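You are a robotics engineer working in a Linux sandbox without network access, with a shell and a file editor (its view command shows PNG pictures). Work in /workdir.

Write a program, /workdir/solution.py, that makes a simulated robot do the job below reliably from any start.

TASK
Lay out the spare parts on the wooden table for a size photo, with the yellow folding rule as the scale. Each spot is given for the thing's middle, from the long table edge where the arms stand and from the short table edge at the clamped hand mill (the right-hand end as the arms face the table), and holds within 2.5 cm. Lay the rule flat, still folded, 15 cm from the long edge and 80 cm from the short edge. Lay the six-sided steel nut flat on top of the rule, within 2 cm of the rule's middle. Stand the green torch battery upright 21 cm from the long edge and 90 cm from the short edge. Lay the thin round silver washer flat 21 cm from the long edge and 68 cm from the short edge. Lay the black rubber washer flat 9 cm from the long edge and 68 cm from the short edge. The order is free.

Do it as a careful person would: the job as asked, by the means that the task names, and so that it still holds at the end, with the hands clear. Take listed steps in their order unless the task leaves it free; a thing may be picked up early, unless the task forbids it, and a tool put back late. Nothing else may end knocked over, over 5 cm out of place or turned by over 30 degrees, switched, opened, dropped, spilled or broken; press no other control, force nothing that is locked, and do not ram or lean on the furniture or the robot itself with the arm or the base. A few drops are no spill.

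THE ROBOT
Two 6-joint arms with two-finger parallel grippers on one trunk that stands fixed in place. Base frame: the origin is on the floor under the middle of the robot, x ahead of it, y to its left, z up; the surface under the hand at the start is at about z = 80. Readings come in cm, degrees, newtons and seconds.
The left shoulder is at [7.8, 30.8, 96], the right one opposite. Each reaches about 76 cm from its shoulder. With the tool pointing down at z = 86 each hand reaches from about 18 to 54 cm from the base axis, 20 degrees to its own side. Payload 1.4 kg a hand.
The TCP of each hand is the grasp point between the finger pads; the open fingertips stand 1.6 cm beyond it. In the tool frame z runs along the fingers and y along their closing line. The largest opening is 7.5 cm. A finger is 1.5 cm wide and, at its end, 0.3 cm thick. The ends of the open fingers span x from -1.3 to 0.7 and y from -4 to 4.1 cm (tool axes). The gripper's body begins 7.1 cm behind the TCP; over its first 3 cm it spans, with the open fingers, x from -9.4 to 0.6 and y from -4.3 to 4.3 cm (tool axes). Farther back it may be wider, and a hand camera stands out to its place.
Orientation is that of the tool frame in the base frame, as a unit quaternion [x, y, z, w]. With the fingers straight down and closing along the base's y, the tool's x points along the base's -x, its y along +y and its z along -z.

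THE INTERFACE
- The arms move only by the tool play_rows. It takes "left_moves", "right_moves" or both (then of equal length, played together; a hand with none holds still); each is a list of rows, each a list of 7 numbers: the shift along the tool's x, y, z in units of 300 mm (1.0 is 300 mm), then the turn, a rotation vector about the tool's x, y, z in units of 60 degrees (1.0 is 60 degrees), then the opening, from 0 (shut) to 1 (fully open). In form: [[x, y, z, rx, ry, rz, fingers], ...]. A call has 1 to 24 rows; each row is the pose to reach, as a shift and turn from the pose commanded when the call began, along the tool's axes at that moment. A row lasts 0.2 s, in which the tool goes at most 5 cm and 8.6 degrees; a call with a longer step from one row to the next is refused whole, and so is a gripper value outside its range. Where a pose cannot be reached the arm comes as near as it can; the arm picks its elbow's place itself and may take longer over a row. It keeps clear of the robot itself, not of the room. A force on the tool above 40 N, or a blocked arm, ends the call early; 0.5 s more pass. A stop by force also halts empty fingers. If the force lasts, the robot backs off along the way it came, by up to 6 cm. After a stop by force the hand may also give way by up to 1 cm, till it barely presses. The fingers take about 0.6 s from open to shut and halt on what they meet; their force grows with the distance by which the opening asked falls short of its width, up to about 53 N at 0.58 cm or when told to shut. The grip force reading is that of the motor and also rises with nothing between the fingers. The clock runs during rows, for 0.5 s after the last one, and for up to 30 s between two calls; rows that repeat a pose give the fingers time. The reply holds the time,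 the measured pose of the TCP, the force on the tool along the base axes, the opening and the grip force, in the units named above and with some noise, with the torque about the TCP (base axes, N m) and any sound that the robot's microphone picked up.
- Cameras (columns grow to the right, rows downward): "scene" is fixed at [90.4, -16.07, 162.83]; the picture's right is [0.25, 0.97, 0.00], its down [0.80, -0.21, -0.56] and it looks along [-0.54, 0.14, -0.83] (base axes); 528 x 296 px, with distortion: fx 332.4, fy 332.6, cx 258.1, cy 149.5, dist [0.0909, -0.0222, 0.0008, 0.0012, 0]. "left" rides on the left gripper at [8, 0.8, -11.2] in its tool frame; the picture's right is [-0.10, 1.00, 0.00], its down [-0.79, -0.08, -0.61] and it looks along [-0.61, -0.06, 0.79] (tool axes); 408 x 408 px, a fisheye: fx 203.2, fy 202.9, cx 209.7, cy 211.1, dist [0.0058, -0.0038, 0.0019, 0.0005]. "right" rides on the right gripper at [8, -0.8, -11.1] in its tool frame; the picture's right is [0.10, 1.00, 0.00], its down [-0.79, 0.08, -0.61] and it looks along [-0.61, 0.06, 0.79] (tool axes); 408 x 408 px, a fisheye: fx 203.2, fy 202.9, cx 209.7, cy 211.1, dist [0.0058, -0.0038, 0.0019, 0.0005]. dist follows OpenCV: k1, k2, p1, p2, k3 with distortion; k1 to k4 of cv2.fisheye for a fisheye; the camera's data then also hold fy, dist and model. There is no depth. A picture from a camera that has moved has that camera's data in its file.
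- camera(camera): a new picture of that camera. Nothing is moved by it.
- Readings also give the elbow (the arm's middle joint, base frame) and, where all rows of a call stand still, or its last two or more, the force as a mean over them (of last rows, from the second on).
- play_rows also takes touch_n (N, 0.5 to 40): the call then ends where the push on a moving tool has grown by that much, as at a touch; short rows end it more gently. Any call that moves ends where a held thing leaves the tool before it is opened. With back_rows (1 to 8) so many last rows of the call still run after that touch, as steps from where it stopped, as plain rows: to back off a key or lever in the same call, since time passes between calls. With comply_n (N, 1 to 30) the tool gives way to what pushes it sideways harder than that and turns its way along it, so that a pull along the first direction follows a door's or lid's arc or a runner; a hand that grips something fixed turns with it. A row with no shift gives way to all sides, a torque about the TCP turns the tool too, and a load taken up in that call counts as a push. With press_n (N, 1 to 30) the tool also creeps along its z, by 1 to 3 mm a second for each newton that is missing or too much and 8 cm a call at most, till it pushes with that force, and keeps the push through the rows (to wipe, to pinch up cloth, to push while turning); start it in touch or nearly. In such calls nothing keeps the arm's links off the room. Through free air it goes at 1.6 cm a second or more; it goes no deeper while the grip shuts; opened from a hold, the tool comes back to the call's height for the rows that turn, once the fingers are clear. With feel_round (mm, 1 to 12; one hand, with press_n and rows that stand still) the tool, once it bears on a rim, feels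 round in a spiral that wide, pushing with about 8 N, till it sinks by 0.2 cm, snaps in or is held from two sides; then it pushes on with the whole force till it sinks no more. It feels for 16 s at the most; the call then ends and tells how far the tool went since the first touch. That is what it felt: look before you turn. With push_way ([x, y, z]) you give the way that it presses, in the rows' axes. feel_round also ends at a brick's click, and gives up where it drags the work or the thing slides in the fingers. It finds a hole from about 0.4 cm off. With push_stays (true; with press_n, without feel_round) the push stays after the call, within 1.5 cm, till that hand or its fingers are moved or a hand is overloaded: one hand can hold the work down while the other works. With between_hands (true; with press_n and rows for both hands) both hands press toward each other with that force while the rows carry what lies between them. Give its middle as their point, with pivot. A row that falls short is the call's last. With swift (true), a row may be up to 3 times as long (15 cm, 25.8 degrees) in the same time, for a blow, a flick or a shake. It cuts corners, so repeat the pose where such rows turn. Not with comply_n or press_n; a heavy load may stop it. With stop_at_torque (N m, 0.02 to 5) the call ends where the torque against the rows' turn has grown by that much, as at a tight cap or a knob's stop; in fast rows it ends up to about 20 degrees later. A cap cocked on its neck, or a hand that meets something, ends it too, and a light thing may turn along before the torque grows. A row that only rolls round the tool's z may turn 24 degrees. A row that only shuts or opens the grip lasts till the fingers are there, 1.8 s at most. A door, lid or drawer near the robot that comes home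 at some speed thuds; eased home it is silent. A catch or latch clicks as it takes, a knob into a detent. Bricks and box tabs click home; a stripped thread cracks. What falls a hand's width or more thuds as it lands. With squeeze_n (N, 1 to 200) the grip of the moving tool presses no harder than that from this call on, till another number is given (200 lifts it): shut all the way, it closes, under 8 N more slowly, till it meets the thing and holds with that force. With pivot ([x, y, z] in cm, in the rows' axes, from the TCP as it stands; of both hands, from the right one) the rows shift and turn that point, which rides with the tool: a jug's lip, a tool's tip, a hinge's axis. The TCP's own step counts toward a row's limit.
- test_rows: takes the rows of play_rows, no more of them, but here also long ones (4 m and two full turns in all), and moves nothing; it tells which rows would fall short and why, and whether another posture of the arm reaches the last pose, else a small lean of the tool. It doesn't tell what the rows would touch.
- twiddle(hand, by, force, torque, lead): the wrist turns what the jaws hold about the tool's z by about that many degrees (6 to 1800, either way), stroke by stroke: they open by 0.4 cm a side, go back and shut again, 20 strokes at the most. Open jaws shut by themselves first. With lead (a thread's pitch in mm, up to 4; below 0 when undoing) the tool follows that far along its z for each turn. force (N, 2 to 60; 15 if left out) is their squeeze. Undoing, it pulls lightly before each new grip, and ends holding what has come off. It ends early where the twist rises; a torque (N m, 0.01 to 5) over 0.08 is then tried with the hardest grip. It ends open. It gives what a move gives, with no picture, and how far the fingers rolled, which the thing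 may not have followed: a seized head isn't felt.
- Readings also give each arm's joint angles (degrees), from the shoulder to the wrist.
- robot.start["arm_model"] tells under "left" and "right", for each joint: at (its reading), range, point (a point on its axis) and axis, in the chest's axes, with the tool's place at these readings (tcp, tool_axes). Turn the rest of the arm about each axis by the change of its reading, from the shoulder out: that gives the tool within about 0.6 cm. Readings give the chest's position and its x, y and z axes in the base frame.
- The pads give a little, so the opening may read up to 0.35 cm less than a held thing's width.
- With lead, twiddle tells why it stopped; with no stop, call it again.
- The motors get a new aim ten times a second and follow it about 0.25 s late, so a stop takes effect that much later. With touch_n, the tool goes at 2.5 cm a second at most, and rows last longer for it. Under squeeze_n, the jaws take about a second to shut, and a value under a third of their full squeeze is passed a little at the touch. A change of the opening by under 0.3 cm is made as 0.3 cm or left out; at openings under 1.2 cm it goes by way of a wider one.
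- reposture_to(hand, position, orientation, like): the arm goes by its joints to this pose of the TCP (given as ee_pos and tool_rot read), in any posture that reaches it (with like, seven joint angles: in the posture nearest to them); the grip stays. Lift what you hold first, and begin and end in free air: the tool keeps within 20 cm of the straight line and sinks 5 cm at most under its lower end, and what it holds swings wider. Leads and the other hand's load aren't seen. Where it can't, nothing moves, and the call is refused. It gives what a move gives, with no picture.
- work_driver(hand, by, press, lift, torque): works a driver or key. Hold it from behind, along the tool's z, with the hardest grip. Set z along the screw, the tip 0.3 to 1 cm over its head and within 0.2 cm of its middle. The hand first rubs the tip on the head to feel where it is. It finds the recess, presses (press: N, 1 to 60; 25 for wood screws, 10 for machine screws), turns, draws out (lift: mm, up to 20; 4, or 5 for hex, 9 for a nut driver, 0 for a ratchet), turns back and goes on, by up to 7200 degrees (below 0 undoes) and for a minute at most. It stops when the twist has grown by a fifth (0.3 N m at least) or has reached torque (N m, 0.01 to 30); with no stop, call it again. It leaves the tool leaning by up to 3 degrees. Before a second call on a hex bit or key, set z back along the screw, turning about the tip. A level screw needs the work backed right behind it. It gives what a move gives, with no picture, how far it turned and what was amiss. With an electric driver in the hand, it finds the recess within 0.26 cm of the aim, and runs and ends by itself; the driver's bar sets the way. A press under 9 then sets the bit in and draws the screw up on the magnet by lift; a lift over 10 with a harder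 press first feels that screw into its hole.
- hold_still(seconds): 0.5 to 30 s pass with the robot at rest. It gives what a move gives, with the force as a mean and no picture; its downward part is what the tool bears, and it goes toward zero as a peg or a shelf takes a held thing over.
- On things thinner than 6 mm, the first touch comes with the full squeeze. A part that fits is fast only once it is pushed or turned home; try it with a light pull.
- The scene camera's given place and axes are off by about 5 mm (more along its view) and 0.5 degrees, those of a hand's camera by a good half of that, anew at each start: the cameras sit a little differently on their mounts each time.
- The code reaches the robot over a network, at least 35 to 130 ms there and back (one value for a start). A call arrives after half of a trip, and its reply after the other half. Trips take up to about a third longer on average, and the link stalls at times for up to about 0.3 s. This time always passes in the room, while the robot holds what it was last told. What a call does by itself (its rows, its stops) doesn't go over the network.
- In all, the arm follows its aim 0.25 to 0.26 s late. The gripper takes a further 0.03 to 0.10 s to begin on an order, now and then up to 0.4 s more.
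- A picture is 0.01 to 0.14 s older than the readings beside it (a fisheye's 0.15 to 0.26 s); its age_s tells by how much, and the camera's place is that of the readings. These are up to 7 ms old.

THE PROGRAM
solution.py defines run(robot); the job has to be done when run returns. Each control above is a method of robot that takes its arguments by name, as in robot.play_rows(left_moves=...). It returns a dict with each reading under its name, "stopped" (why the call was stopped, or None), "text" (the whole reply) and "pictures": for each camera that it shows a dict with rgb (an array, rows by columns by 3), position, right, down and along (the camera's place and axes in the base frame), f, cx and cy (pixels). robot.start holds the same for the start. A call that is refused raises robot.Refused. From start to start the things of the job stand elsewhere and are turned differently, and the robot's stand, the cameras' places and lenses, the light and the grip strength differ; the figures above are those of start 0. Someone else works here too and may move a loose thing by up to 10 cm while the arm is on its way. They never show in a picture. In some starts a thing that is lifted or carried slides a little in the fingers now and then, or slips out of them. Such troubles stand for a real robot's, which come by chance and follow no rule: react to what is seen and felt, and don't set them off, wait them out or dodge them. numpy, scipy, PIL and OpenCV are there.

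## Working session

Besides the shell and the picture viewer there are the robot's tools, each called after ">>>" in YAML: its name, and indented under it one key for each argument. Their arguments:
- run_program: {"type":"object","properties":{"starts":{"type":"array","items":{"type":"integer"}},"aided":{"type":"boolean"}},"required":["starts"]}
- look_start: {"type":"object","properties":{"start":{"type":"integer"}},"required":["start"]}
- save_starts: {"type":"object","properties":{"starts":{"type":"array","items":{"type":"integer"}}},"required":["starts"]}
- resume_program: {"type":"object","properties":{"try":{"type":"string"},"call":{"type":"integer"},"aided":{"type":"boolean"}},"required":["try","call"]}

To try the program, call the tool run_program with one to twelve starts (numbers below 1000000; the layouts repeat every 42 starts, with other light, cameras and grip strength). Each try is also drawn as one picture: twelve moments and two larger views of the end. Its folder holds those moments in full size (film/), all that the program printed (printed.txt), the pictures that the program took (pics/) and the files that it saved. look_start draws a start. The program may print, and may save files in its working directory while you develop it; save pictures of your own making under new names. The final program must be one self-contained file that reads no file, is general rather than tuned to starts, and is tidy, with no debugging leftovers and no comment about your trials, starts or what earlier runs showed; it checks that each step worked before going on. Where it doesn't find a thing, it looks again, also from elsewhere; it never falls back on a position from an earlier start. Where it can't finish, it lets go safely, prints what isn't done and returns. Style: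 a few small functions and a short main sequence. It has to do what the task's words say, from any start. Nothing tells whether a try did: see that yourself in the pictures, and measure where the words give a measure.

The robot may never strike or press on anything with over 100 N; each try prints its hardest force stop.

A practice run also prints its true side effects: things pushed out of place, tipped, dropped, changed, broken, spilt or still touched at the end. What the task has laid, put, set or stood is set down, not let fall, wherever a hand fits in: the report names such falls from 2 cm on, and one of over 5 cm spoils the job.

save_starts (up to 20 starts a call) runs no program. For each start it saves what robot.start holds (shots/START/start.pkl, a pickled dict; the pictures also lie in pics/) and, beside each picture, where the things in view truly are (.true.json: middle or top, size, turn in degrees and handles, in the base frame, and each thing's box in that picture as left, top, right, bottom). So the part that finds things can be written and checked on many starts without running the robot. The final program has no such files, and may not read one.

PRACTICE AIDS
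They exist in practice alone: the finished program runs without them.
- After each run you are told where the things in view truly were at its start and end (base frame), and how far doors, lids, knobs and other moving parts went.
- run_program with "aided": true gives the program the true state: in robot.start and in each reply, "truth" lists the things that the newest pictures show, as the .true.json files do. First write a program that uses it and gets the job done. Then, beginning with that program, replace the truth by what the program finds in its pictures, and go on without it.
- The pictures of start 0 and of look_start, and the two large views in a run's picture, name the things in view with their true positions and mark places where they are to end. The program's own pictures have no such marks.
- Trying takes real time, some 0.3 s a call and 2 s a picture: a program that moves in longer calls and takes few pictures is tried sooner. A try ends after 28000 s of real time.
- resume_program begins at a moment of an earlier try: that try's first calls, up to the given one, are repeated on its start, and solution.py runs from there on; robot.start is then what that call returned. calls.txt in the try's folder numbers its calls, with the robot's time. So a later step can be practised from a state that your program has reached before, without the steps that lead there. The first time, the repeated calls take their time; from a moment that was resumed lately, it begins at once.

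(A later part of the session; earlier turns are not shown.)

>>> run_program:
  starts: [28,70,31,45,46,47,48,50,51,57]
  aided: true

```text
start 28: the program ran to its end; ended at 222 s after 177 calls; force stops 0; side effects: none; picture: runs/018_start28/film.png
truly, at the start (base frame, cm): folding rule middle [45.0, 8.0, 80.1], turned 150.0 degrees; work table middle [72.5, -8.0, 40.0], turned 90.0 degrees; large nut middle [48.7, -38.2, 80.4], turned 28.0 degrees; torch battery middle [46.0, 22.6, 83.0], turned 43.0 degrees; steel washer middle [40.1, -20.7, 80.1], turned 172.0 degrees; tap washer middle [31.1, -16.9, 80.2], turned -103.0 degrees; striped table cloth middle [50.9, 59.8, 80.1], its own corners [[66.3, 51.7, 80.1], [66.1, 52.5, 80.3], [36.3, 52.2, 80.2], [36.2, 52.4, 80.1]], 54% lying open; last rule leg middle [45.0, 8.0, 81.5], turned to 0.0 degrees (shut 0.0, open 180.0); yellow dishcloth middle [63.3, 28.9, 81.9], its own corners [[59.0, 18.9, 80.1], [66.6, 28.8, 80.1], [62.3, 38.8, 80.1], [68.2, 27.0, 83.5]], 37% lying open; fourth rule leg middle [45.0, 8.0, 81.2], turned to 0.0 degrees (shut 0.0, open 180.0); third rule leg middle [45.0, 8.0, 80.8], turned to -0.0 degrees (shut 0.0, open 180.0); second rule leg middle [45.0, 8.0, 80.5], turned to -0.0 degrees (shut 0.0, open 180.0); half lime middle [67.0, -38.0, 80.9], turned 90.0 degrees; flat bread roll middle [68.9, -14.3, 82.3]
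truly, at the end (base frame, cm): folding rule middle [45.6, -8.3, 80.1], turned 157.0 degrees; work table middle [72.5, -8.0, 40.0], turned 90.0 degrees; large nut middle [45.5, -8.2, 82.1], turned 12.0 degrees; torch battery middle [50.8, 2.4, 83.0], turned 23.0 degrees; steel washer middle [51.6, -19.5, 80.1], turned 156.0 degrees; tap washer middle [39.3, -19.8, 80.2], turned -90.0 degrees; last rule leg middle [45.6, -8.3, 81.5], turned to 0.0 degrees (shut 0.0, open 180.0); fourth rule leg middle [45.6, -8.3, 81.2], turned to 0.0 degrees (shut 0.0, open 180.0); third rule leg middle [45.6, -8.3, 80.8], turned to 0.0 degrees (shut 0.0, open 180.0); second rule leg middle [45.6, -8.3, 80.5], turned to 0.0 degrees (shut 0.0, open 180.0); yellow dishcloth middle [63.3, 28.9, 81.9], its own corners [[59.0, 18.9, 80.1], [66.6, 28.8, 80.1], [62.3, 38.8, 80.1], [68.2, 27.0, 83.5]], 37% lying open; striped table cloth middle [50.9, 59.8, 80.1], its own corners [[66.3, 51.7, 80.1], [66.1, 52.5, 80.3], [36.3, 52.2, 80.2], [36.2, 52.4, 80.1]], 54% lying open; half lime middle [67.0, -38.0, 80.9], turned 90.0 degrees; half lime middle [67.0, -43.0, 80.9], turned 90.0 degrees
truly, parts that move: last rule leg turns from 0 (shut) to 180 (open) degrees: 0 at the start, 0 to 0 on the way, 0 at the end; fourth rule leg turns from 0 (shut) to 180 (open) degrees: 0 at the start, 0 to 0 on the way, 0 at the end; third rule leg turns from 0 (shut) to 180 (open) degrees: -0 at the start, -0 to -0 on the way, 0 at the end; second rule leg turns from 0 (shut) to 180 (open) degrees: -0 at the start, -0 to -0 on the way, 0 at the end
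All five things are in place.

start 70: the program ran to its end; ended at 223 s after 183 calls; force stops 0; side effects: none; picture: runs/018_start70/film.png
truly, at the start (base frame, cm): folding rule middle [45.0, 8.0, 80.1], turned 150.0 degrees; work table middle [72.5, -8.0, 40.0], turned 90.0 degrees; large nut middle [48.7, -38.2, 80.4], turned 28.0 degrees; torch battery middle [46.0, 22.6, 83.0], turned 43.0 degrees; steel washer middle [40.1, -20.7, 80.1], turned 172.0 degrees; tap washer middle [31.1, -16.9, 80.2], turned -103.0 degrees; striped table cloth middle [50.9, 59.8, 80.1], its own corners [[66.4, 51.7, 80.1], [66.1, 52.5, 80.3], [36.3, 52.2, 80.2], [36.2, 52.4, 80.1]], 54% lying open; yellow dishcloth middle [63.3, 28.9, 81.9], its own corners [[59.0, 18.9, 80.1], [66.6, 28.8, 80.1], [62.3, 38.8, 80.1], [68.2, 27.0, 83.5]], 37% lying open; last rule leg middle [45.0, 8.0, 81.5], turned to 0.0 degrees (shut 0.0, open 180.0); fourth rule leg middle [45.0, 8.0, 81.2], turned to 0.0 degrees (shut 0.0, open 180.0); third rule leg middle [45.0, 8.0, 80.8], turned to -0.0 degrees (shut 0.0, open 180.0); second rule leg middle [45.0, 8.0, 80.5], turned to -0.0 degrees (shut 0.0, open 180.0); half lime middle [67.0, -38.0, 80.9], turned 90.0 degrees
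truly, at the end (base frame, cm): folding rule middle [45.3, -8.3, 80.1], turned 180.0 degrees; work table middle [72.5, -8.0, 40.0], turned 90.0 degrees; large nut middle [44.8, -8.3, 82.1], turned 58.0 degrees; torch battery middle [50.9, 2.2, 83.0], turned 22.0 degrees; steel washer middle [51.2, -19.8, 80.1], turned 169.0 degrees; tap washer middle [39.3, -19.9, 80.2], turned -91.0 degrees; last rule leg middle [45.3, -8.3, 81.5], turned to 0.1 degrees (shut 0.0, open 180.0); fourth rule leg middle [45.3, -8.3, 81.2], turned to 0.0 degrees (shut 0.0, open 180.0); third rule leg middle [45.3, -8.3, 80.8], turned to 0.1 degrees (shut 0.0, open 180.0); second rule leg middle [45.3, -8.3, 80.5], turned to 0.0 degrees (shut 0.0, open 180.0); yellow dishcloth middle [63.3, 28.9, 81.9], its own corners [[59.0, 18.9, 80.1], [66.6, 28.8, 80.1], [62.3, 38.8, 80.1], [68.2, 27.0, 83.5]], 37% lying open; striped table cloth middle [50.9, 59.8, 80.1], its own corners [[66.4, 51.7, 80.1], [66.1, 52.5, 80.3], [36.3, 52.2, 80.2], [36.2, 52.4, 80.1]], 54% lying open; half lime middle [67.0, -38.0, 80.9], turned 90.0 degrees; half lime middle [67.0, -43.0, 80.9], turned 90.0 degrees
truly, parts that move: last rule leg turns from 0 (shut) to 180 (open) degrees: 0 at the start, 0 to 0.1 on the way, 0.1 at the end; fourth rule leg turns from 0 (shut) to 180 (open) degrees: 0 at the start, 0 to 0 on the way, 0 at the end; third rule leg turns from 0 (shut) to 180 (open) degrees: -0 at the start, -0 to 0.1 on the way, 0.1 at the end; second rule leg turns from 0 (shut) to 180 (open) degrees: -0 at the start, -0 to -0 on the way, 0 at the end
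All five things are in place.

start 31: the program ran to its end; ended at 228 s after 188 calls; force stops 0; side effects: none; picture: runs/018_start31/film.png
truly, at the start (base frame, cm): folding rule middle [45.0, 13.0, 80.1], turned 150.0 degrees; work table middle [72.5, -3.0, 40.0], turned 90.0 degrees; large nut middle [55.6, -19.0, 80.4], turned 162.0 degrees; torch battery middle [34.7, 21.0, 83.0], turned -3.0 degrees; steel washer middle [37.2, -18.1, 80.1], turned 138.0 degrees; tap washer middle [38.3, -11.3, 80.2], turned -36.0 degrees; striped table cloth middle [50.9, 64.8, 80.1], its own corners [[66.3, 56.7, 80.1], [66.1, 57.5, 80.3], [36.3, 57.2, 80.2], [36.2, 57.4, 80.1]], 54% lying open; last rule leg middle [45.0, 13.0, 81.5], turned to 0.0 degrees (shut 0.0, open 180.0); fourth rule leg middle [45.0, 13.0, 81.2], turned to 0.0 degrees (shut 0.0, open 180.0); third rule leg middle [45.0, 13.0, 80.8], turned to -0.0 degrees (shut 0.0, open 180.0); second rule leg middle [45.0, 13.0, 80.5], turned to -0.0 degrees (shut 0.0, open 180.0); yellow dishcloth middle [63.3, 33.9, 81.9], its own corners [[59.0, 23.9, 80.1], [66.6, 33.8, 80.1], [62.3, 43.8, 80.1], [68.2, 32.0, 83.5]], 37% lying open
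truly, at the end (base frame, cm): folding rule middle [45.1, -2.9, 80.1], turned 180.0 degrees; work table middle [72.5, -3.0, 40.0], turned 90.0 degrees; large nut middle [44.5, -3.1, 82.1], turned 150.0 degrees; torch battery middle [50.6, 7.2, 83.0], turned -18.0 degrees; steel washer middle [51.5, -14.8, 80.1], turned 138.0 degrees; tap washer middle [39.2, -15.0, 80.2], turned -48.0 degrees; yellow dishcloth middle [63.3, 33.9, 81.9], its own corners [[59.0, 23.9, 80.1], [66.6, 33.8, 80.1], [62.3, 43.8, 80.1], [68.2, 32.0, 83.5]], 37% lying open; last rule leg middle [45.1, -2.9, 81.5], turned to 0.0 degrees (shut 0.0, open 180.0); fourth rule leg middle [45.1, -2.9, 81.2], turned to 0.1 degrees (shut 0.0, open 180.0); third rule leg middle [45.1, -2.9, 80.8], turned to 0.0 degrees (shut 0.0, open 180.0); second rule leg middle [45.1, -2.9, 80.5], turned to 0.0 degrees (shut 0.0, open 180.0); water jug middle [45.7, -70.9, 88.5], turned -70.0 degrees; half lime middle [67.0, -33.0, 80.9], turned 90.0 degrees; striped table cloth middle [50.9, 64.8, 80.1], its own corners [[66.3, 56.7, 80.1], [66.1, 57.5, 80.3], [36.3, 57.2, 80.2], [36.2, 57.4, 80.1]], 54% lying open; half lime middle [67.0, -38.0, 80.9], turned 90.0 degrees; spoon middle [65.0, -50.0, 80.3], turned -170.0 degrees
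truly, parts that move: last rule leg turns from 0 (shut) to 180 (open) degrees: 0 at the start, 0 to 0 on the way, 0 at the end; fourth rule leg turns from 0 (shut) to 180 (open) degrees: 0 at the start, 0 to 0.1 on the way, 0.1 at the end; third rule leg turns from 0 (shut) to 180 (open) degrees: -0 at the start, -0 to -0 on the way, 0 at the end; second rule leg turns from 0 (shut) to 180 (open) degrees: -0 at the start, -0 to -0 on the way, 0 at the end
All five things are in place.

start 45: the program ran to its end; ended at 220 s after 179 calls; force stops 0; side effects: none; picture: runs/018_start45/film.png
truly, at the start (base frame, cm): folding rule middle [50.0, 18.0, 80.1], turned 150.0 degrees; work table middle [77.5, 2.0, 40.0], turned 90.0 degrees; large nut middle [54.2, -26.0, 80.4], turned 15.0 degrees; torch battery middle [42.1, 38.5, 83.0], turned -163.0 degrees; steel washer middle [48.4, -29.6, 80.1], turned -55.0 degrees; tap washer middle [39.8, -19.8, 80.2], turned 80.0 degrees; last rule leg middle [50.0, 18.0, 81.5], turned to 0.0 degrees (shut 0.0, open 180.0); fourth rule leg middle [50.0, 18.0, 81.2], turned to 0.0 degrees (shut 0.0, open 180.0); third rule leg middle [50.0, 18.0, 80.8], turned to -0.0 degrees (shut 0.0, open 180.0); second rule leg middle [50.0, 18.0, 80.5], turned to -0.0 degrees (shut 0.0, open 180.0); striped table cloth middle [55.9, 69.8, 80.1], its own corners [[71.4, 61.7, 80.1], [71.1, 62.5, 80.3], [41.3, 62.2, 80.2], [41.2, 62.4, 80.1]], 54% lying open
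truly, at the end (base frame, cm): folding rule middle [50.4, 1.8, 80.1], turned 180.0 degrees; work table middle [77.5, 2.0, 40.0], turned 90.0 degrees; large nut middle [50.4, 2.0, 82.1], turned 6.0 degrees; torch battery middle [55.4, 12.4, 83.0], turned 163.0 degrees; steel washer middle [56.2, -10.1, 80.1], turned -35.0 degrees; tap washer middle [44.4, -10.1, 80.2], turned 97.0 degrees; water jug middle [50.7, -66.0, 88.5], turned -70.0 degrees; last rule leg middle [50.4, 2.0, 81.5], turned to 1.0 degrees (shut 0.0, open 180.0); fourth rule leg middle [50.4, 1.9, 81.2], turned to 0.0 degrees (shut 0.0, open 180.0); third rule leg middle [50.4, 1.9, 80.8], turned to 0.3 degrees (shut 0.0, open 180.0); second rule leg middle [50.4, 1.8, 80.5], turned to 0.0 degrees (shut 0.0, open 180.0); yellow dishcloth middle [68.3, 38.9, 81.9], its own corners [[64.0, 28.9, 80.1], [71.6, 38.8, 80.1], [67.3, 48.8, 80.1], [73.2, 37.0, 83.5]], 37% lying open
truly, parts that move: last rule leg turns from 0 (shut) to 180 (open) degrees: 0 at the start, 0 to 1 on the way, 1 at the end; fourth rule leg turns from 0 (shut) to 180 (open) degrees: 0 at the start, 0 to 0 on the way, 0 at the end; third rule leg turns from 0 (shut) to 180 (open) degrees: -0 at the start, -0 to 0.3 on the way, 0.3 at the end; second rule leg turns from 0 (shut) to 180 (open) degrees: -0 at the start, -0 to -0 on the way, 0 at the end
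All five things are in place.

start 46: the program ran to its end; ended at 225 s after 175 calls; force stops 0; side effects: none; picture: runs/018_start46/film.png
truly, at the start (base frame, cm): folding rule middle [45.0, 18.0, 80.1], turned 150.0 degrees; work table middle [72.5, 2.0, 40.0], turned 90.0 degrees; large nut middle [45.7, -18.5, 80.4], turned 40.0 degrees; torch battery middle [59.0, 22.8, 83.0], turned 89.0 degrees; steel washer middle [46.4, -29.8, 80.1], turned -129.0 degrees; tap washer middle [37.4, -23.7, 80.2], turned 115.0 degrees; last rule leg middle [45.0, 18.0, 81.5], turned to 0.0 degrees (shut 0.0, open 180.0); fourth rule leg middle [45.0, 18.0, 81.2], turned to 0.0 degrees (shut 0.0, open 180.0); third rule leg middle [45.0, 18.0, 80.8], turned to -0.0 degrees (shut 0.0, open 180.0); second rule leg middle [45.0, 18.0, 80.5], turned to -0.0 degrees (shut 0.0, open 180.0); striped table cloth middle [50.9, 69.8, 80.1], its own corners [[66.3, 61.7, 80.1], [66.1, 62.5, 80.3], [36.3, 62.2, 80.2], [36.2, 62.4, 80.1]], 54% lying open; yellow dishcloth middle [63.3, 38.9, 81.9], its own corners [[59.0, 28.9, 80.1], [66.6, 38.8, 80.1], [62.3, 48.8, 80.1], [68.2, 37.0, 83.5]], 37% lying open
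truly, at the end (base frame, cm): folding rule middle [45.6, 2.0, 80.1], turned -180.0 degrees; work table middle [72.5, 2.0, 40.0], turned 90.0 degrees; large nut middle [45.6, 2.0, 82.1], turned 39.0 degrees; torch battery middle [49.7, 12.7, 83.0], turned 75.0 degrees; steel washer middle [51.3, -9.8, 80.1], turned -119.0 degrees; tap washer middle [39.6, -9.7, 80.2], turned 137.0 degrees; water jug middle [45.7, -65.9, 88.5], turned -70.0 degrees; yellow dishcloth middle [63.3, 38.9, 81.9], its own corners [[59.0, 28.9, 80.1], [66.6, 38.8, 80.1], [62.3, 48.8, 80.1], [68.2, 37.0, 83.5]], 37% lying open; last rule leg middle [45.6, 2.0, 81.5], turned to 0.0 degrees (shut 0.0, open 180.0); fourth rule leg middle [45.6, 2.0, 81.2], turned to 0.0 degrees (shut 0.0, open 180.0); third rule leg middle [45.6, 2.0, 80.8], turned to 0.0 degrees (shut 0.0, open 180.0); second rule leg middle [45.6, 2.0, 80.5], turned to 0.0 degrees (shut 0.0, open 180.0); spoon middle [65.0, -45.0, 80.3], turned -170.0 degrees; half lime middle [67.0, -33.0, 80.9], turned 90.0 degrees; half lime middle [67.0, -28.0, 80.9], turned 90.0 degrees; teaspoon middle [65.0, 17.0, 80.3], turned 170.0 degrees
truly, parts that move: last rule leg turns from 0 (shut) to 180 (open) degrees: 0 at the start, 0 to 0 on the way, 0 at the end; fourth rule leg turns from 0 (shut) to 180 (open) degrees: 0 at the start, 0 to 0 on the way, 0 at the end; third rule leg turns from 0 (shut) to 180 (open) degrees: -0 at the start, -0 to -0 on the way, 0 at the end; second rule leg turns from 0 (shut) to 180 (open) degrees: -0 at the start, -0 to -0 on the way, 0 at the end
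All five things are in place.

start 47: the program ran to its end; ended at 226 s after 182 calls; force stops 0; side effects: none; picture: runs/018_start47/film.png
truly, at the start (base frame, cm): folding rule middle [45.0, 18.0, 80.1], turned 150.0 degrees; work table middle [72.5, 2.0, 40.0], turned 90.0 degrees; large nut middle [57.8, -9.5, 80.4], turned 18.0 degrees; torch battery middle [52.3, 32.6, 83.0], turned 145.0 degrees; steel washer middle [33.8, -26.4, 80.1], turned 95.0 degrees; tap washer middle [36.5, -11.4, 80.2], turned -9.0 degrees; last rule leg middle [45.0, 18.0, 81.5], turned to 0.0 degrees (shut 0.0, open 180.0); fourth rule leg middle [45.0, 18.0, 81.2], turned to 0.0 degrees (shut 0.0, open 180.0); third rule leg middle [45.0, 18.0, 80.8], turned to -0.0 degrees (shut 0.0, open 180.0); second rule leg middle [45.0, 18.0, 80.5], turned to -0.0 degrees (shut 0.0, open 180.0); striped table cloth middle [50.9, 69.8, 80.1], its own corners [[66.3, 61.7, 80.1], [66.1, 62.5, 80.3], [36.3, 62.2, 80.2], [36.2, 62.4, 80.1]], 54% lying open; yellow dishcloth middle [63.3, 38.9, 81.9], its own corners [[59.0, 28.9, 80.1], [66.6, 38.8, 80.1], [62.3, 48.8, 80.1], [68.2, 37.0, 83.5]], 37% lying open; flat bread roll middle [68.9, -4.3, 82.3]
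truly, at the end (base frame, cm): folding rule middle [45.5, 2.3, 80.1], turned 180.0 degrees; work table middle [72.5, 2.0, 40.0], turned 90.0 degrees; large nut middle [45.4, 2.5, 82.1], turned -24.0 degrees; torch battery middle [50.8, 12.6, 83.0], turned 123.0 degrees; steel washer middle [51.9, -9.5, 80.1], turned 96.0 degrees; tap washer middle [39.3, -9.7, 80.2], turned -6.0 degrees; water jug middle [45.7, -65.9, 88.5], turned -70.0 degrees; yellow dishcloth middle [63.3, 38.9, 81.9], its own corners [[59.0, 28.9, 80.1], [66.6, 38.8, 80.1], [62.3, 48.8, 80.1], [68.2, 37.0, 83.5]], 37% lying open; last rule leg middle [45.5, 2.4, 81.5], turned to 0.3 degrees (shut 0.0, open 180.0); fourth rule leg middle [45.5, 2.3, 81.2], turned to 0.0 degrees (shut 0.0, open 180.0); third rule leg middle [45.5, 2.3, 80.8], turned to 0.2 degrees (shut 0.0, open 180.0); second rule leg middle [45.5, 2.3, 80.5], turned to 0.0 degrees (shut 0.0, open 180.0); spoon middle [65.0, -45.0, 80.3], turned -170.0 degrees; half lime middle [67.0, -33.0, 80.9], turned 90.0 degrees; half lime middle [67.0, -28.0, 80.9], turned 90.0 degrees; teaspoon middle [65.0, 17.0, 80.3], turned 170.0 degrees
truly, parts that move: last rule leg turns from 0 (shut) to 180 (open) degrees: 0 at the start, 0 to 0.3 on the way, 0.3 at the end; fourth rule leg turns from 0 (shut) to 180 (open) degrees: 0 at the start, 0 to 0 on the way, 0 at the end; third rule leg turns from 0 (shut) to 180 (open) degrees: -0 at the start, -0 to 0.2 on the way, 0.2 at the end; second rule leg turns from 0 (shut) to 180 (open) degrees: -0 at the start, -0 to -0 on the way, 0 at the end
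All five things are in place.

start 48: the program ran to its end; ended at 235 s after 173 calls; force stops 0; side effects: none; picture: runs/018_start48/film.png
truly, at the start (base frame, cm): folding rule middle [45.0, 13.0, 80.1], turned 150.0 degrees; work table middle [72.5, -3.0, 40.0], turned 90.0 degrees; large nut middle [55.5, -19.6, 80.4], turned -117.0 degrees; torch battery middle [46.1, 35.0, 83.0], turned 60.0 degrees; steel washer middle [44.0, -11.1, 80.1], turned -168.0 degrees; tap washer middle [50.1, -15.5, 80.2], turned -120.0 degrees; striped table cloth middle [50.9, 64.8, 80.1], its own corners [[66.3, 56.7, 80.1], [66.1, 57.5, 80.3], [36.3, 57.2, 80.2], [36.2, 57.4, 80.1]], 54% lying open; last rule leg middle [45.0, 13.0, 81.5], turned to 0.0 degrees (shut 0.0, open 180.0); fourth rule leg middle [45.0, 13.0, 81.2], turned to 0.0 degrees (shut 0.0, open 180.0); third rule leg middle [45.0, 13.0, 80.8], turned to -0.0 degrees (shut 0.0, open 180.0); second rule leg middle [45.0, 13.0, 80.5], turned to -0.0 degrees (shut 0.0, open 180.0); yellow dishcloth middle [63.3, 33.9, 81.9], its own corners [[59.0, 23.9, 80.1], [66.6, 33.8, 80.1], [62.3, 43.8, 80.1], [68.2, 32.0, 83.5]], 37% lying open; flat bread roll middle [68.9, -9.3, 82.3]
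truly, at the end (base frame, cm): folding rule middle [45.3, -3.0, 80.1], turned 180.0 degrees; work table middle [72.5, -3.0, 40.0], turned 90.0 degrees; large nut middle [45.4, -3.0, 82.1], turned -118.0 degrees; torch battery middle [50.8, 7.4, 83.0], turned 26.0 degrees; steel washer middle [51.3, -14.8, 80.1], turned -174.0 degrees; tap washer middle [39.4, -15.0, 80.2], turned -99.0 degrees; yellow dishcloth middle [63.3, 33.9, 81.9], its own corners [[59.0, 23.9, 80.1], [66.6, 33.8, 80.1], [62.3, 43.8, 80.1], [68.2, 32.0, 83.5]], 37% lying open; last rule leg middle [45.3, -3.0, 81.5], turned to 0.0 degrees (shut 0.0, open 180.0); fourth rule leg middle [45.3, -3.0, 81.2], turned to 0.0 degrees (shut 0.0, open 180.0); third rule leg middle [45.3, -3.0, 80.8], turned to 0.0 degrees (shut 0.0, open 180.0); second rule leg middle [45.3, -3.0, 80.5], turned to 0.0 degrees (shut 0.0, open 180.0); water jug middle [45.7, -70.9, 88.5], turned -70.0 degrees; half lime middle [67.0, -33.0, 80.9], turned 90.0 degrees; striped table cloth middle [50.9, 64.8, 80.1], its own corners [[66.3, 56.7, 80.1], [66.1, 57.5, 80.3], [36.3, 57.2, 80.2], [36.2, 57.4, 80.1]], 54% lying open; half lime middle [67.0, -38.0, 80.9], turned 90.0 degrees; spoon middle [65.0, -50.0, 80.3], turned -170.0 degrees
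truly, parts that move: last rule leg turns from 0 (shut) to 180 (open) degrees: 0 at the start, 0 to 0 on the way, 0 at the end; fourth rule leg turns from 0 (shut) to 180 (open) degrees: 0 at the start, 0 to 0 on the way, 0 at the end; third rule leg turns from 0 (shut) to 180 (open) degrees: -0 at the start, -0 to -0 on the way, 0 at the end; second rule leg turns from 0 (shut) to 180 (open) degrees: -0 at the start, -0 to -0 on the way, 0 at the end
All five things are in place.

start 50: the program ran to its end; ended at 231 s after 176 calls; force stops 0; side effects: none; picture: runs/018_start50/film.png
truly, at the start (base frame, cm): folding rule middle [45.0, 13.0, 80.1], turned 150.0 degrees; work table middle [72.5, -3.0, 40.0], turned 90.0 degrees; large nut middle [46.0, -19.6, 80.4], turned 177.0 degrees; torch battery middle [42.7, 31.5, 83.0], turned -127.0 degrees; steel washer middle [41.1, -34.2, 80.1], turned -5.0 degrees; tap washer middle [37.5, -20.7, 80.2], turned 79.0 degrees; striped table cloth middle [50.9, 64.8, 80.1], its own corners [[66.3, 56.7, 80.1], [66.1, 57.5, 80.3], [36.3, 57.2, 80.2], [36.2, 57.4, 80.1]], 54% lying open; last rule leg middle [45.0, 13.0, 81.5], turned to 0.0 degrees (shut 0.0, open 180.0); fourth rule leg middle [45.0, 13.0, 81.2], turned to 0.0 degrees (shut 0.0, open 180.0); third rule leg middle [45.0, 13.0, 80.8], turned to -0.0 degrees (shut 0.0, open 180.0); second rule leg middle [45.0, 13.0, 80.5], turned to -0.0 degrees (shut 0.0, open 180.0); yellow dishcloth middle [63.3, 33.9, 81.9], its own corners [[59.0, 23.9, 80.1], [66.6, 33.8, 80.1], [62.3, 43.8, 80.1], [68.2, 32.0, 83.5]], 37% lying open; flat bread roll middle [68.9, -9.3, 82.3]
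truly, at the end (base frame, cm): folding rule middle [45.5, -3.1, 80.1], turned 180.0 degrees; work table middle [72.5, -3.0, 40.0], turned 90.0 degrees; large nut middle [45.2, -3.3, 82.1], turned -176.0 degrees; torch battery middle [50.9, 7.0, 83.0], turned -156.0 degrees; steel washer middle [51.0, -15.2, 80.1], turned 19.0 degrees; tap washer middle [39.2, -15.1, 80.2], turned 90.0 degrees; yellow dishcloth middle [63.3, 33.9, 81.9], its own corners [[59.0, 23.9, 80.1], [66.6, 33.8, 80.1], [62.3, 43.8, 80.1], [68.2, 32.0, 83.5]], 37% lying open; last rule leg middle [45.5, -3.1, 81.5], turned to 0.0 degrees (shut 0.0, open 180.0); fourth rule leg middle [45.5, -3.1, 81.2], turned to 0.0 degrees (shut 0.0, open 180.0); third rule leg middle [45.5, -3.1, 80.8], turned to 0.0 degrees (shut 0.0, open 180.0); second rule leg middle [45.5, -3.1, 80.5], turned to 0.0 degrees (shut 0.0, open 180.0); water jug middle [45.7, -70.9, 88.5], turned -70.0 degrees; striped table cloth middle [50.9, 64.8, 80.1], its own corners [[66.3, 56.7, 80.1], [66.1, 57.5, 80.3], [36.3, 57.2, 80.2], [36.2, 57.4, 80.1]], 54% lying open; half lime middle [67.0, -33.0, 80.9], turned 90.0 degrees; half lime middle [67.0, -38.0, 80.9], turned 90.0 degrees; spoon middle [65.0, -50.0, 80.3], turned -170.0 degrees
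truly, parts that move: last rule leg turns from 0 (shut) to 180 (open) degrees: 0 at the start, 0 to 0 on the way, 0 at the end; fourth rule leg turns from 0 (shut) to 180 (open) degrees: 0 at the start, 0 to 0 on the way, 0 at the end; third rule leg turns from 0 (shut) to 180 (open) degrees: -0 at the start, -0 to -0 on the way, 0 at the end; second rule leg turns from 0 (shut) to 180 (open) degrees: -0 at the start, -0 to -0 on the way, 0 at the end
All five things are in place.

start 51: the program ran to its end; ended at 259 s after 194 calls; force stops 0; side effects: none; picture: runs/018_start51/film.png
truly, at the start (base frame, cm): folding rule middle [50.0, 18.0, 80.1], turned 150.0 degrees; work table middle [77.5, 2.0, 40.0], turned 90.0 degrees; large nut middle [44.4, -19.1, 80.4], turned -96.0 degrees; torch battery middle [44.3, 35.5, 83.0], turned 47.0 degrees; steel washer middle [42.0, -29.6, 80.1], turned 2.0 degrees; tap washer middle [54.0, -20.6, 80.2], turned 12.0 degrees; last rule leg middle [50.0, 18.0, 81.5], turned to 0.0 degrees (shut 0.0, open 180.0); fourth rule leg middle [50.0, 18.0, 81.2], turned to 0.0 degrees (shut 0.0, open 180.0); third rule leg middle [50.0, 18.0, 80.8], turned to -0.0 degrees (shut 0.0, open 180.0); second rule leg middle [50.0, 18.0, 80.5], turned to -0.0 degrees (shut 0.0, open 180.0); striped table cloth middle [55.9, 69.8, 80.1], its own corners [[71.3, 61.7, 80.1], [71.1, 62.5, 80.3], [41.3, 62.2, 80.2], [41.2, 62.4, 80.1]], 54% lying open
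truly, at the end (base frame, cm): folding rule middle [50.4, 1.9, 80.1], turned 157.0 degrees; work table middle [77.5, 2.0, 40.0], turned 90.0 degrees; large nut middle [51.6, 3.9, 80.4], turned 92.0 degrees; torch battery middle [55.7, 12.2, 83.0], turned 18.0 degrees; steel washer middle [56.4, -10.0, 80.1], turned 23.0 degrees; tap washer middle [44.8, -9.9, 80.2], turned 98.0 degrees; water jug middle [50.7, -65.9, 88.5], turned -70.0 degrees; last rule leg middle [50.3, 1.8, 81.5], turned to 0.0 degrees (shut 0.0, open 180.0); fourth rule leg middle [50.3, 1.8, 81.2], turned to 0.5 degrees (shut 0.0, open 180.0); third rule leg middle [50.4, 1.9, 80.8], turned to 0.0 degrees (shut 0.0, open 180.0); second rule leg middle [50.4, 1.9, 80.5], turned to 0.1 degrees (shut 0.0, open 180.0); yellow dishcloth middle [68.3, 38.9, 81.9], its own corners [[64.0, 28.9, 80.1], [71.6, 38.8, 80.1], [67.3, 48.8, 80.1], [73.2, 37.0, 83.5]], 37% lying open
truly, parts that move: last rule leg turns from 0 (shut) to 180 (open) degrees: 0 at the start, 0 to 0 on the way, 0 at the end; fourth rule leg turns from 0 (shut) to 180 (open) degrees: 0 at the start, 0 to 1.2 on the way, 0.5 at the end; third rule leg turns from 0 (shut) to 180 (open) degrees: -0 at the start, -0 to -0 on the way, 0 at the end; second rule leg turns from 0 (shut) to 180 (open) degrees: -0 at the start, -0 to 0.2 on the way, 0.1 at the end
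Trouble: no hand can get at the steel nut
Trouble: no hand can get at the steel nut
Trouble: no hand can get at the steel nut
Not done: the steel nut isn't in place

start 57: the program ran to its end; ended at 221 s after 177 calls; force stops 0; side effects: none; picture: runs/018_start57/film.png
truly, at the start (base frame, cm): folding rule middle [45.0, 8.0, 80.1], turned 150.0 degrees; work table middle [72.5, -8.0, 40.0], turned 90.0 degrees; large nut middle [64.1, -30.0, 80.4], turned -27.0 degrees; torch battery middle [42.6, 27.4, 83.0], turned -162.0 degrees; steel washer middle [43.2, -35.0, 80.1], turned -61.0 degrees; tap washer middle [34.9, -28.1, 80.2], turned 146.0 degrees; striped table cloth middle [50.9, 59.8, 80.1], its own corners [[66.4, 51.7, 80.1], [66.1, 52.5, 80.3], [36.3, 52.2, 80.2], [36.2, 52.4, 80.1]], 54% lying open; half lime middle [67.0, -38.0, 80.9], turned 90.0 degrees; yellow dishcloth middle [63.3, 28.9, 81.9], its own corners [[59.0, 18.9, 80.1], [66.6, 28.8, 80.1], [62.3, 38.8, 80.1], [68.2, 27.0, 83.5]], 37% lying open; half lime middle [67.0, -43.0, 80.9], turned 90.0 degrees; last rule leg middle [45.0, 8.0, 81.5], turned to 0.0 degrees (shut 0.0, open 180.0); fourth rule leg middle [45.0, 8.0, 81.2], turned to 0.0 degrees (shut 0.0, open 180.0); third rule leg middle [45.0, 8.0, 80.8], turned to -0.0 degrees (shut 0.0, open 180.0); second rule leg middle [45.0, 8.0, 80.5], turned to -0.0 degrees (shut 0.0, open 180.0); flat bread roll middle [68.9, -14.3, 82.3]; spoon middle [65.0, -55.0, 80.3], turned -170.0 degrees
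truly, at the end (base frame, cm): folding rule middle [45.3, -7.8, 80.1], turned 164.0 degrees; work table middle [72.5, -8.0, 40.0], turned 90.0 degrees; large nut middle [46.6, -8.0, 82.1], turned -51.0 degrees; torch battery middle [50.8, 2.5, 83.0], turned 171.0 degrees; steel washer middle [51.6, -19.8, 80.1], turned -42.0 degrees; tap washer middle [39.3, -19.9, 80.2], turned 160.0 degrees; last rule leg middle [45.3, -7.8, 81.5], turned to 0.0 degrees (shut 0.0, open 180.0); fourth rule leg middle [45.3, -7.8, 81.2], turned to 0.0 degrees (shut 0.0, open 180.0); third rule leg middle [45.3, -7.8, 80.8], turned to 0.0 degrees (shut 0.0, open 180.0); second rule leg middle [45.3, -7.8, 80.5], turned to 0.0 degrees (shut 0.0, open 180.0); yellow dishcloth middle [63.3, 28.9, 81.9], its own corners [[59.0, 18.9, 80.1], [66.6, 28.8, 80.1], [62.3, 38.8, 80.1], [68.2, 27.0, 83.5]], 37% lying open; striped table cloth middle [50.9, 59.8, 80.1], its own corners [[66.4, 51.7, 80.1], [66.1, 52.5, 80.3], [36.3, 52.2, 80.2], [36.2, 52.4, 80.1]], 54% lying open; half lime middle [67.0, -38.0, 80.9], turned 90.0 degrees; half lime middle [67.0, -43.0, 80.9], turned 90.0 degrees
truly, parts that move: last rule leg turns from 0 (shut) to 180 (open) degrees: 0 at the start, 0 to 0 on the way, 0 at the end; fourth rule leg turns from 0 (shut) to 180 (open) degrees: 0 at the start, 0 to 0 on the way, 0 at the end; third rule leg turns from 0 (shut) to 180 (open) degrees: -0 at the start, -0 to 0.1 on the way, 0 at the end; second rule leg turns from 0 (shut) to 180 (open) degrees: -0 at the start, -0 to 0.1 on the way, 0 at the end
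All five things are in place.
```

```bash
cd /workdir/dev; python events.py 018 | cut -c1-420; grep -n "TRANSFER.*nut" -A60 ../runs/018_start51/notes.txt | cut -c1-200; echo; grep -n "TRANSFER.*battery" -A24 ../runs/018_start46/notes.txt | cut -c1-200; echo;  grep -n "TRANSFER.*nut" -A30 ../runs/018_start57/notes.txt | cut -c1-200
```

```text
018_start28 178 OK  [0.7 0.4 0.8 0.4 0.1] fan 0.0 | 157:slide large nut [-0.3 -0.7  0. ] tilt 0 open 1.83
018_start31 189 OK  [0.1 0.4 0.5 0.2 0.6] fan 0.1 | 54:slide steel washer [0.4 0.7 0.4] tilt 3 open 2.21 | 103:slide folding rule [-0.4  0.6  0.5] tilt 1 open 1.56 | 147:MISS large nut | 168:slide large nut [-0.2 -0.7  0.2] tilt 2 open 1.82
018_start45 180 OK  [0.4 0.7 0.2 0.4 0.2] fan 1.0 | 79:slide steel washer [ 0.1 -0.8  0.3] tilt 1 open 2.27 | 108:slide folding rule [ 0.6 -0.6  0.1] tilt 1 open 1.57 | 132:slide torch battery [-0.2 -0.7 -0.2] tilt 1 open 3.1 | 156:slide large nut [-0.1 -0.9  0.2] tilt 0 open 1.6
018_start46 176 OK  [0.6 1.5 0.4 0.7 0. ] fan 0.0 | 
018_start47 183 OK  [0.6 0.6 1.  0.4 0.2] fan 0.3 | 133:slide torch battery [0.1 0.3 1.1] tilt 0 open 3.08 | 163:slide large nut [ 0.6  0.4 -0. ] tilt 2 open 1.84
018_start48 174 OK  [0.3 0.4 0.4 0.4 0.1] fan 0.0 | 
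018_start50 177 OK  [0.5 0.1 0.2 0.2 0.4] fan 0.0 | 77:slide steel washer [ 0.  -0.8  0.1] tilt 0 open 2.2 | 104:slide folding rule [-0.6  0.6  0.6] tilt 1 open 1.58 | 130:slide torch battery [0.4 0.8 0.2] tilt 1 open 3.2 | 155:slide large nut [ 0.1 -0.9  0.3] tilt 2 open 1.58
018_start51 195 BAD [0.4 0.4 0.4 0.8 2.3] fan 0.5 | 104:STOP  the held thing left the too | 104:slide folding rule [ 0.6 -0.2  2. ] tilt 0 open 0.0
018_start57 178 OK  [0.4 0.5 0.6 0.3 1.3] fan 0.0 | 
018_start70 184 OK  [0.4 0.2 0.3 0.3 0.5] fan 0.1 | 155:slide large nut [-0.5 -0.5 -0.1] tilt 2 open 1.6
84:TRANSFER 156 steel nut right take [ 44.4 -19.2] 25 lean 24 4.7 put [50.26  1.75] 6 5.0
85-confirm 160 steel nut [(array([ 44.37, -19.17]), -8, 1.69, 0.0)] [ 1.8   4.02  4.19  2.25  1.09 -2.68  4.94  0.17]
86-confirm 163 steel nut [(array([ 44.37, -19.24]), -5, 2.0, 0.0)] [ 2.33  3.83  6.35  2.38  1.45 -2.97  4.87  0.58]
87-  lower 1.2 [-0.14 -0.02  0.72] lag [0.45 0.22 0.3 ] 
88-  lower 0.45 [0.12 0.1  0.65] lag [0.57 0.32 0.5 ] 
89-  lower 0 [ 0.06 -0.01 -0.12] lag [0.64 0.3  0.37] 
90-  gripped 1.6 [ 0.62  0.29 -0.18]
91-  lifted 1.9 3 1.6 
92-  carried 1.9 1.6 [ 0.29 -0.04  0.06] 
93-  carried 3.2 1.6 [ 0.51 -0.27  0.02] 
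94-  carried 3.2 1.6 [0.65 0.08 0.35] 
95-confirm 174 folding rule [(array([50.31,  1.97]), 157, 1.31, 0.0)] 
96-  lower 1.4 [0.61 0.25 1.24] lag [0.61 0.25 0.3 ] 
97-  lower 0.65 [ 0.22 -0.01  0.07] lag [0.8  0.24 0.3 ] 
98-confirm 181 folding rule [(array([50.43,  1.79]), 157, 1.49, 0.0)] 
99-confirm 181 steel nut [(array([50.15,  2.69]), 20, -1.2, 0.0)] [-0.03  1.87  2.39 -1.21 -1.8  -0.99  1.92  2.28]
100-SEARCH steel nut [50.31  1.97]
101-  pick steel nut [(-1.2, 2, 69.0, 11.0), (-2.5, 1, 73.0, -3.0), (-2.5, 1, 72.0, 23.0)]
102-  pick steel nut [(2.2, 3, 51.0, 4.0), (-1.4, 3, 69.0, 11.0), (-1.8, 1, 70.0, 15.0)]
103-  found [51.87  3.78] 80.0 3

60:TRANSFER 116 battery left take [59.96 22.38] -8 lean 18 9.0 put [51.53 11.81] -22 4.9
61-confirm 119 battery [(array([59.67, 22.6 ]), 0, 1.65, 0.0)] 
62-confirm 122 battery [(array([59.76, 22.74]), 0, 2.06, 0.0)] 
63-  lower 1.2 [ 0.38 -0.11  1.64] lag [-0.01 -0.22  0.9 ] 
64-  lower 0.45 [-0.21  0.06 -0.64] lag [-0.21 -0.16  0.3 ] 
65-  gripped 3.19 [-0.61  0.03 -1.19]
66-  lifted 1.5 2 3.19 
67-  carried 1.5 3.19 [-0.43  0.24 -0.97] 
68-  carried 1.5 3.19 [-0.5   0.24 -0.96] 
69-  lower 1.2 [-0.49  0.17 -0.16] lag [-0.49  0.17  0.3 ] 
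70-confirm 135 battery [(array([50.37, 12.14]), 0, 1.51, 0.0)] 
71-TRANSFER 136 steel nut right take [ 46.03 -18.83] 10 lean 16 5.2 put [45.78  1.6 ] 8 4.3
72-confirm 140 steel nut [(array([ 46.03, -18.83]), 8, 2.0, 0.0)] [ 3.2   3.6   7.11  2.25  1.56 -4.56  4.54  0.54]
73-confirm 143 steel nut [(array([ 45.96, -18.83]), 10, 1.67, 0.0)] [ 1.28  2.09  3.81  1.39  1.99 -3.28 -2.39  0.67]
74-  lower 1.2 [ 0.02 -0.03  1.12] lag [ 0.15 -0.08  0.51] 
75-  lower 0.45 [ 0.03 -0.01  0.48] lag [ 0.17 -0.09  0.54] 
76-  lower 0 [0.07 0.07 0.08] lag [ 0.24 -0.02  0.62] 
77-  gripped 1.83 [ 0.    0.03 -0.05]
78-  lifted 1.5 3 1.83 
79-  carried 1.5 1.83 [-0.14 -0.03  0.15] 
80-  carried 3.2 1.83 [ 0.01 -0.12  0.32] 
81-  carried 3.2 1.83 [-0.08 -0.23  0.31] 
82-confirm 154 folding rule [(array([46.02,  1.9 ]), 180, 1.84, 0.0), (array([46.02,  1.95]), -179, 1.76, 0.0)] 
83-  lower 1.4 [ 0.02 -0.12  1.3 ] lag [ 0.02 -0.12  0.3 ] 
84-  lower 0.65 [0.   0.03 0.94] lag [ 0.02 -0.1   0.59] 

73:TRANSFER 138 steel nut right take [ 63.95 -30.23] 5 lean 28 8.4 put [45.37 -8.04] -16 5.7
74-confirm 142 steel nut [(array([ 63.82, -30.1 ]), 2, 2.0, 0.0)] [ 2.83  3.48  6.08  2.35  2.44 -3.93  2.89  0.76]
75-confirm 145 steel nut [(array([ 63.75, -30.07]), 8, 1.46, 0.0)] [ 1.88  2.55  4.48  2.42  3.23 -3.53 -0.57  0.46]
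76-  lower 1.2 [-0.02  0.1   0.87] lag [-0.06 -0.02  0.3 ] 
77-  lower 0.45 [ 0.27 -0.08  0.93] lag [ 0.21 -0.09  0.78] 
78-  lower 0 [-0.04 -0.03 -0.3 ] lag [ 0.16 -0.12  0.48] 
79-  gripped 1.83 [ 0.05 -0.09 -0.27]
80-  lifted 1.5 4 1.83 
81-  carried 1.8 1.83 [-0.13 -0.18 -0.76] 
82-  carried 1.8 1.83 [-0.18 -0.19 -0.66] 
83-  carried 3.2 1.83 [ 0.21  0.01 -0.52] 
84-  carried 3.2 1.83 [ 0.05 -0.01 -0.6 ] 
85-confirm 157 folding rule [(array([46.43, -7.93]), 165, 1.41, 0.0), (array([46.45, -7.94]), 165, 1.4, 0.0)] 
86-  lower 1.4 [-0.1   0.17  1.38] lag [-0.1   0.17  0.38] 
87-  lower 0.65 [0.18 0.1  0.96] lag [0.08 0.28 0.69] 
88-  lower 0.2 [0.03 0.01 0.19] lag [0.11 0.29 0.68] 
89-confirm 165 folding rule [(array([45.79, -8.05]), 164, 1.62, 0.0), (array([45.81, -8.06]), 164, 1.61, 0.0)] 
90-confirm 165 steel nut [(array([46.8 , -8.06]), -22, 2.0, 0.0)] [ 2.62  2.78  6.05  2.13  3.14 -4.49  0.66  1.73]
91-confirm 169 rubber washer [(array([ 39.29, -20.06]), 0, 1.45, 0.0)] [ 1.86  2.88  3.3   3.25  2.7  -3.51 -4.26 -0.45]
92-confirm 172 silver washer [(array([ 51.52, -20.06]), 0, 1.86, 0.0)] [2.48 4.32 4.13 2.8  1.26 4.53 4.74 0.4 ]
93-confirm 172 folding rule [(array([45.37, -8.01]), 164, 1.19, 0.0)] 
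94-confirm 172 steel nut [(array([46.67, -8.19]), -18, 2.0, 0.0)] [ 3.17  3.33  5.89  2.81  2.88 -3.8   2.53  0.28]
95-confirm 176 battery [(array([50.99,  2.1 ]), 0, 0.58, 0.0)] 
```

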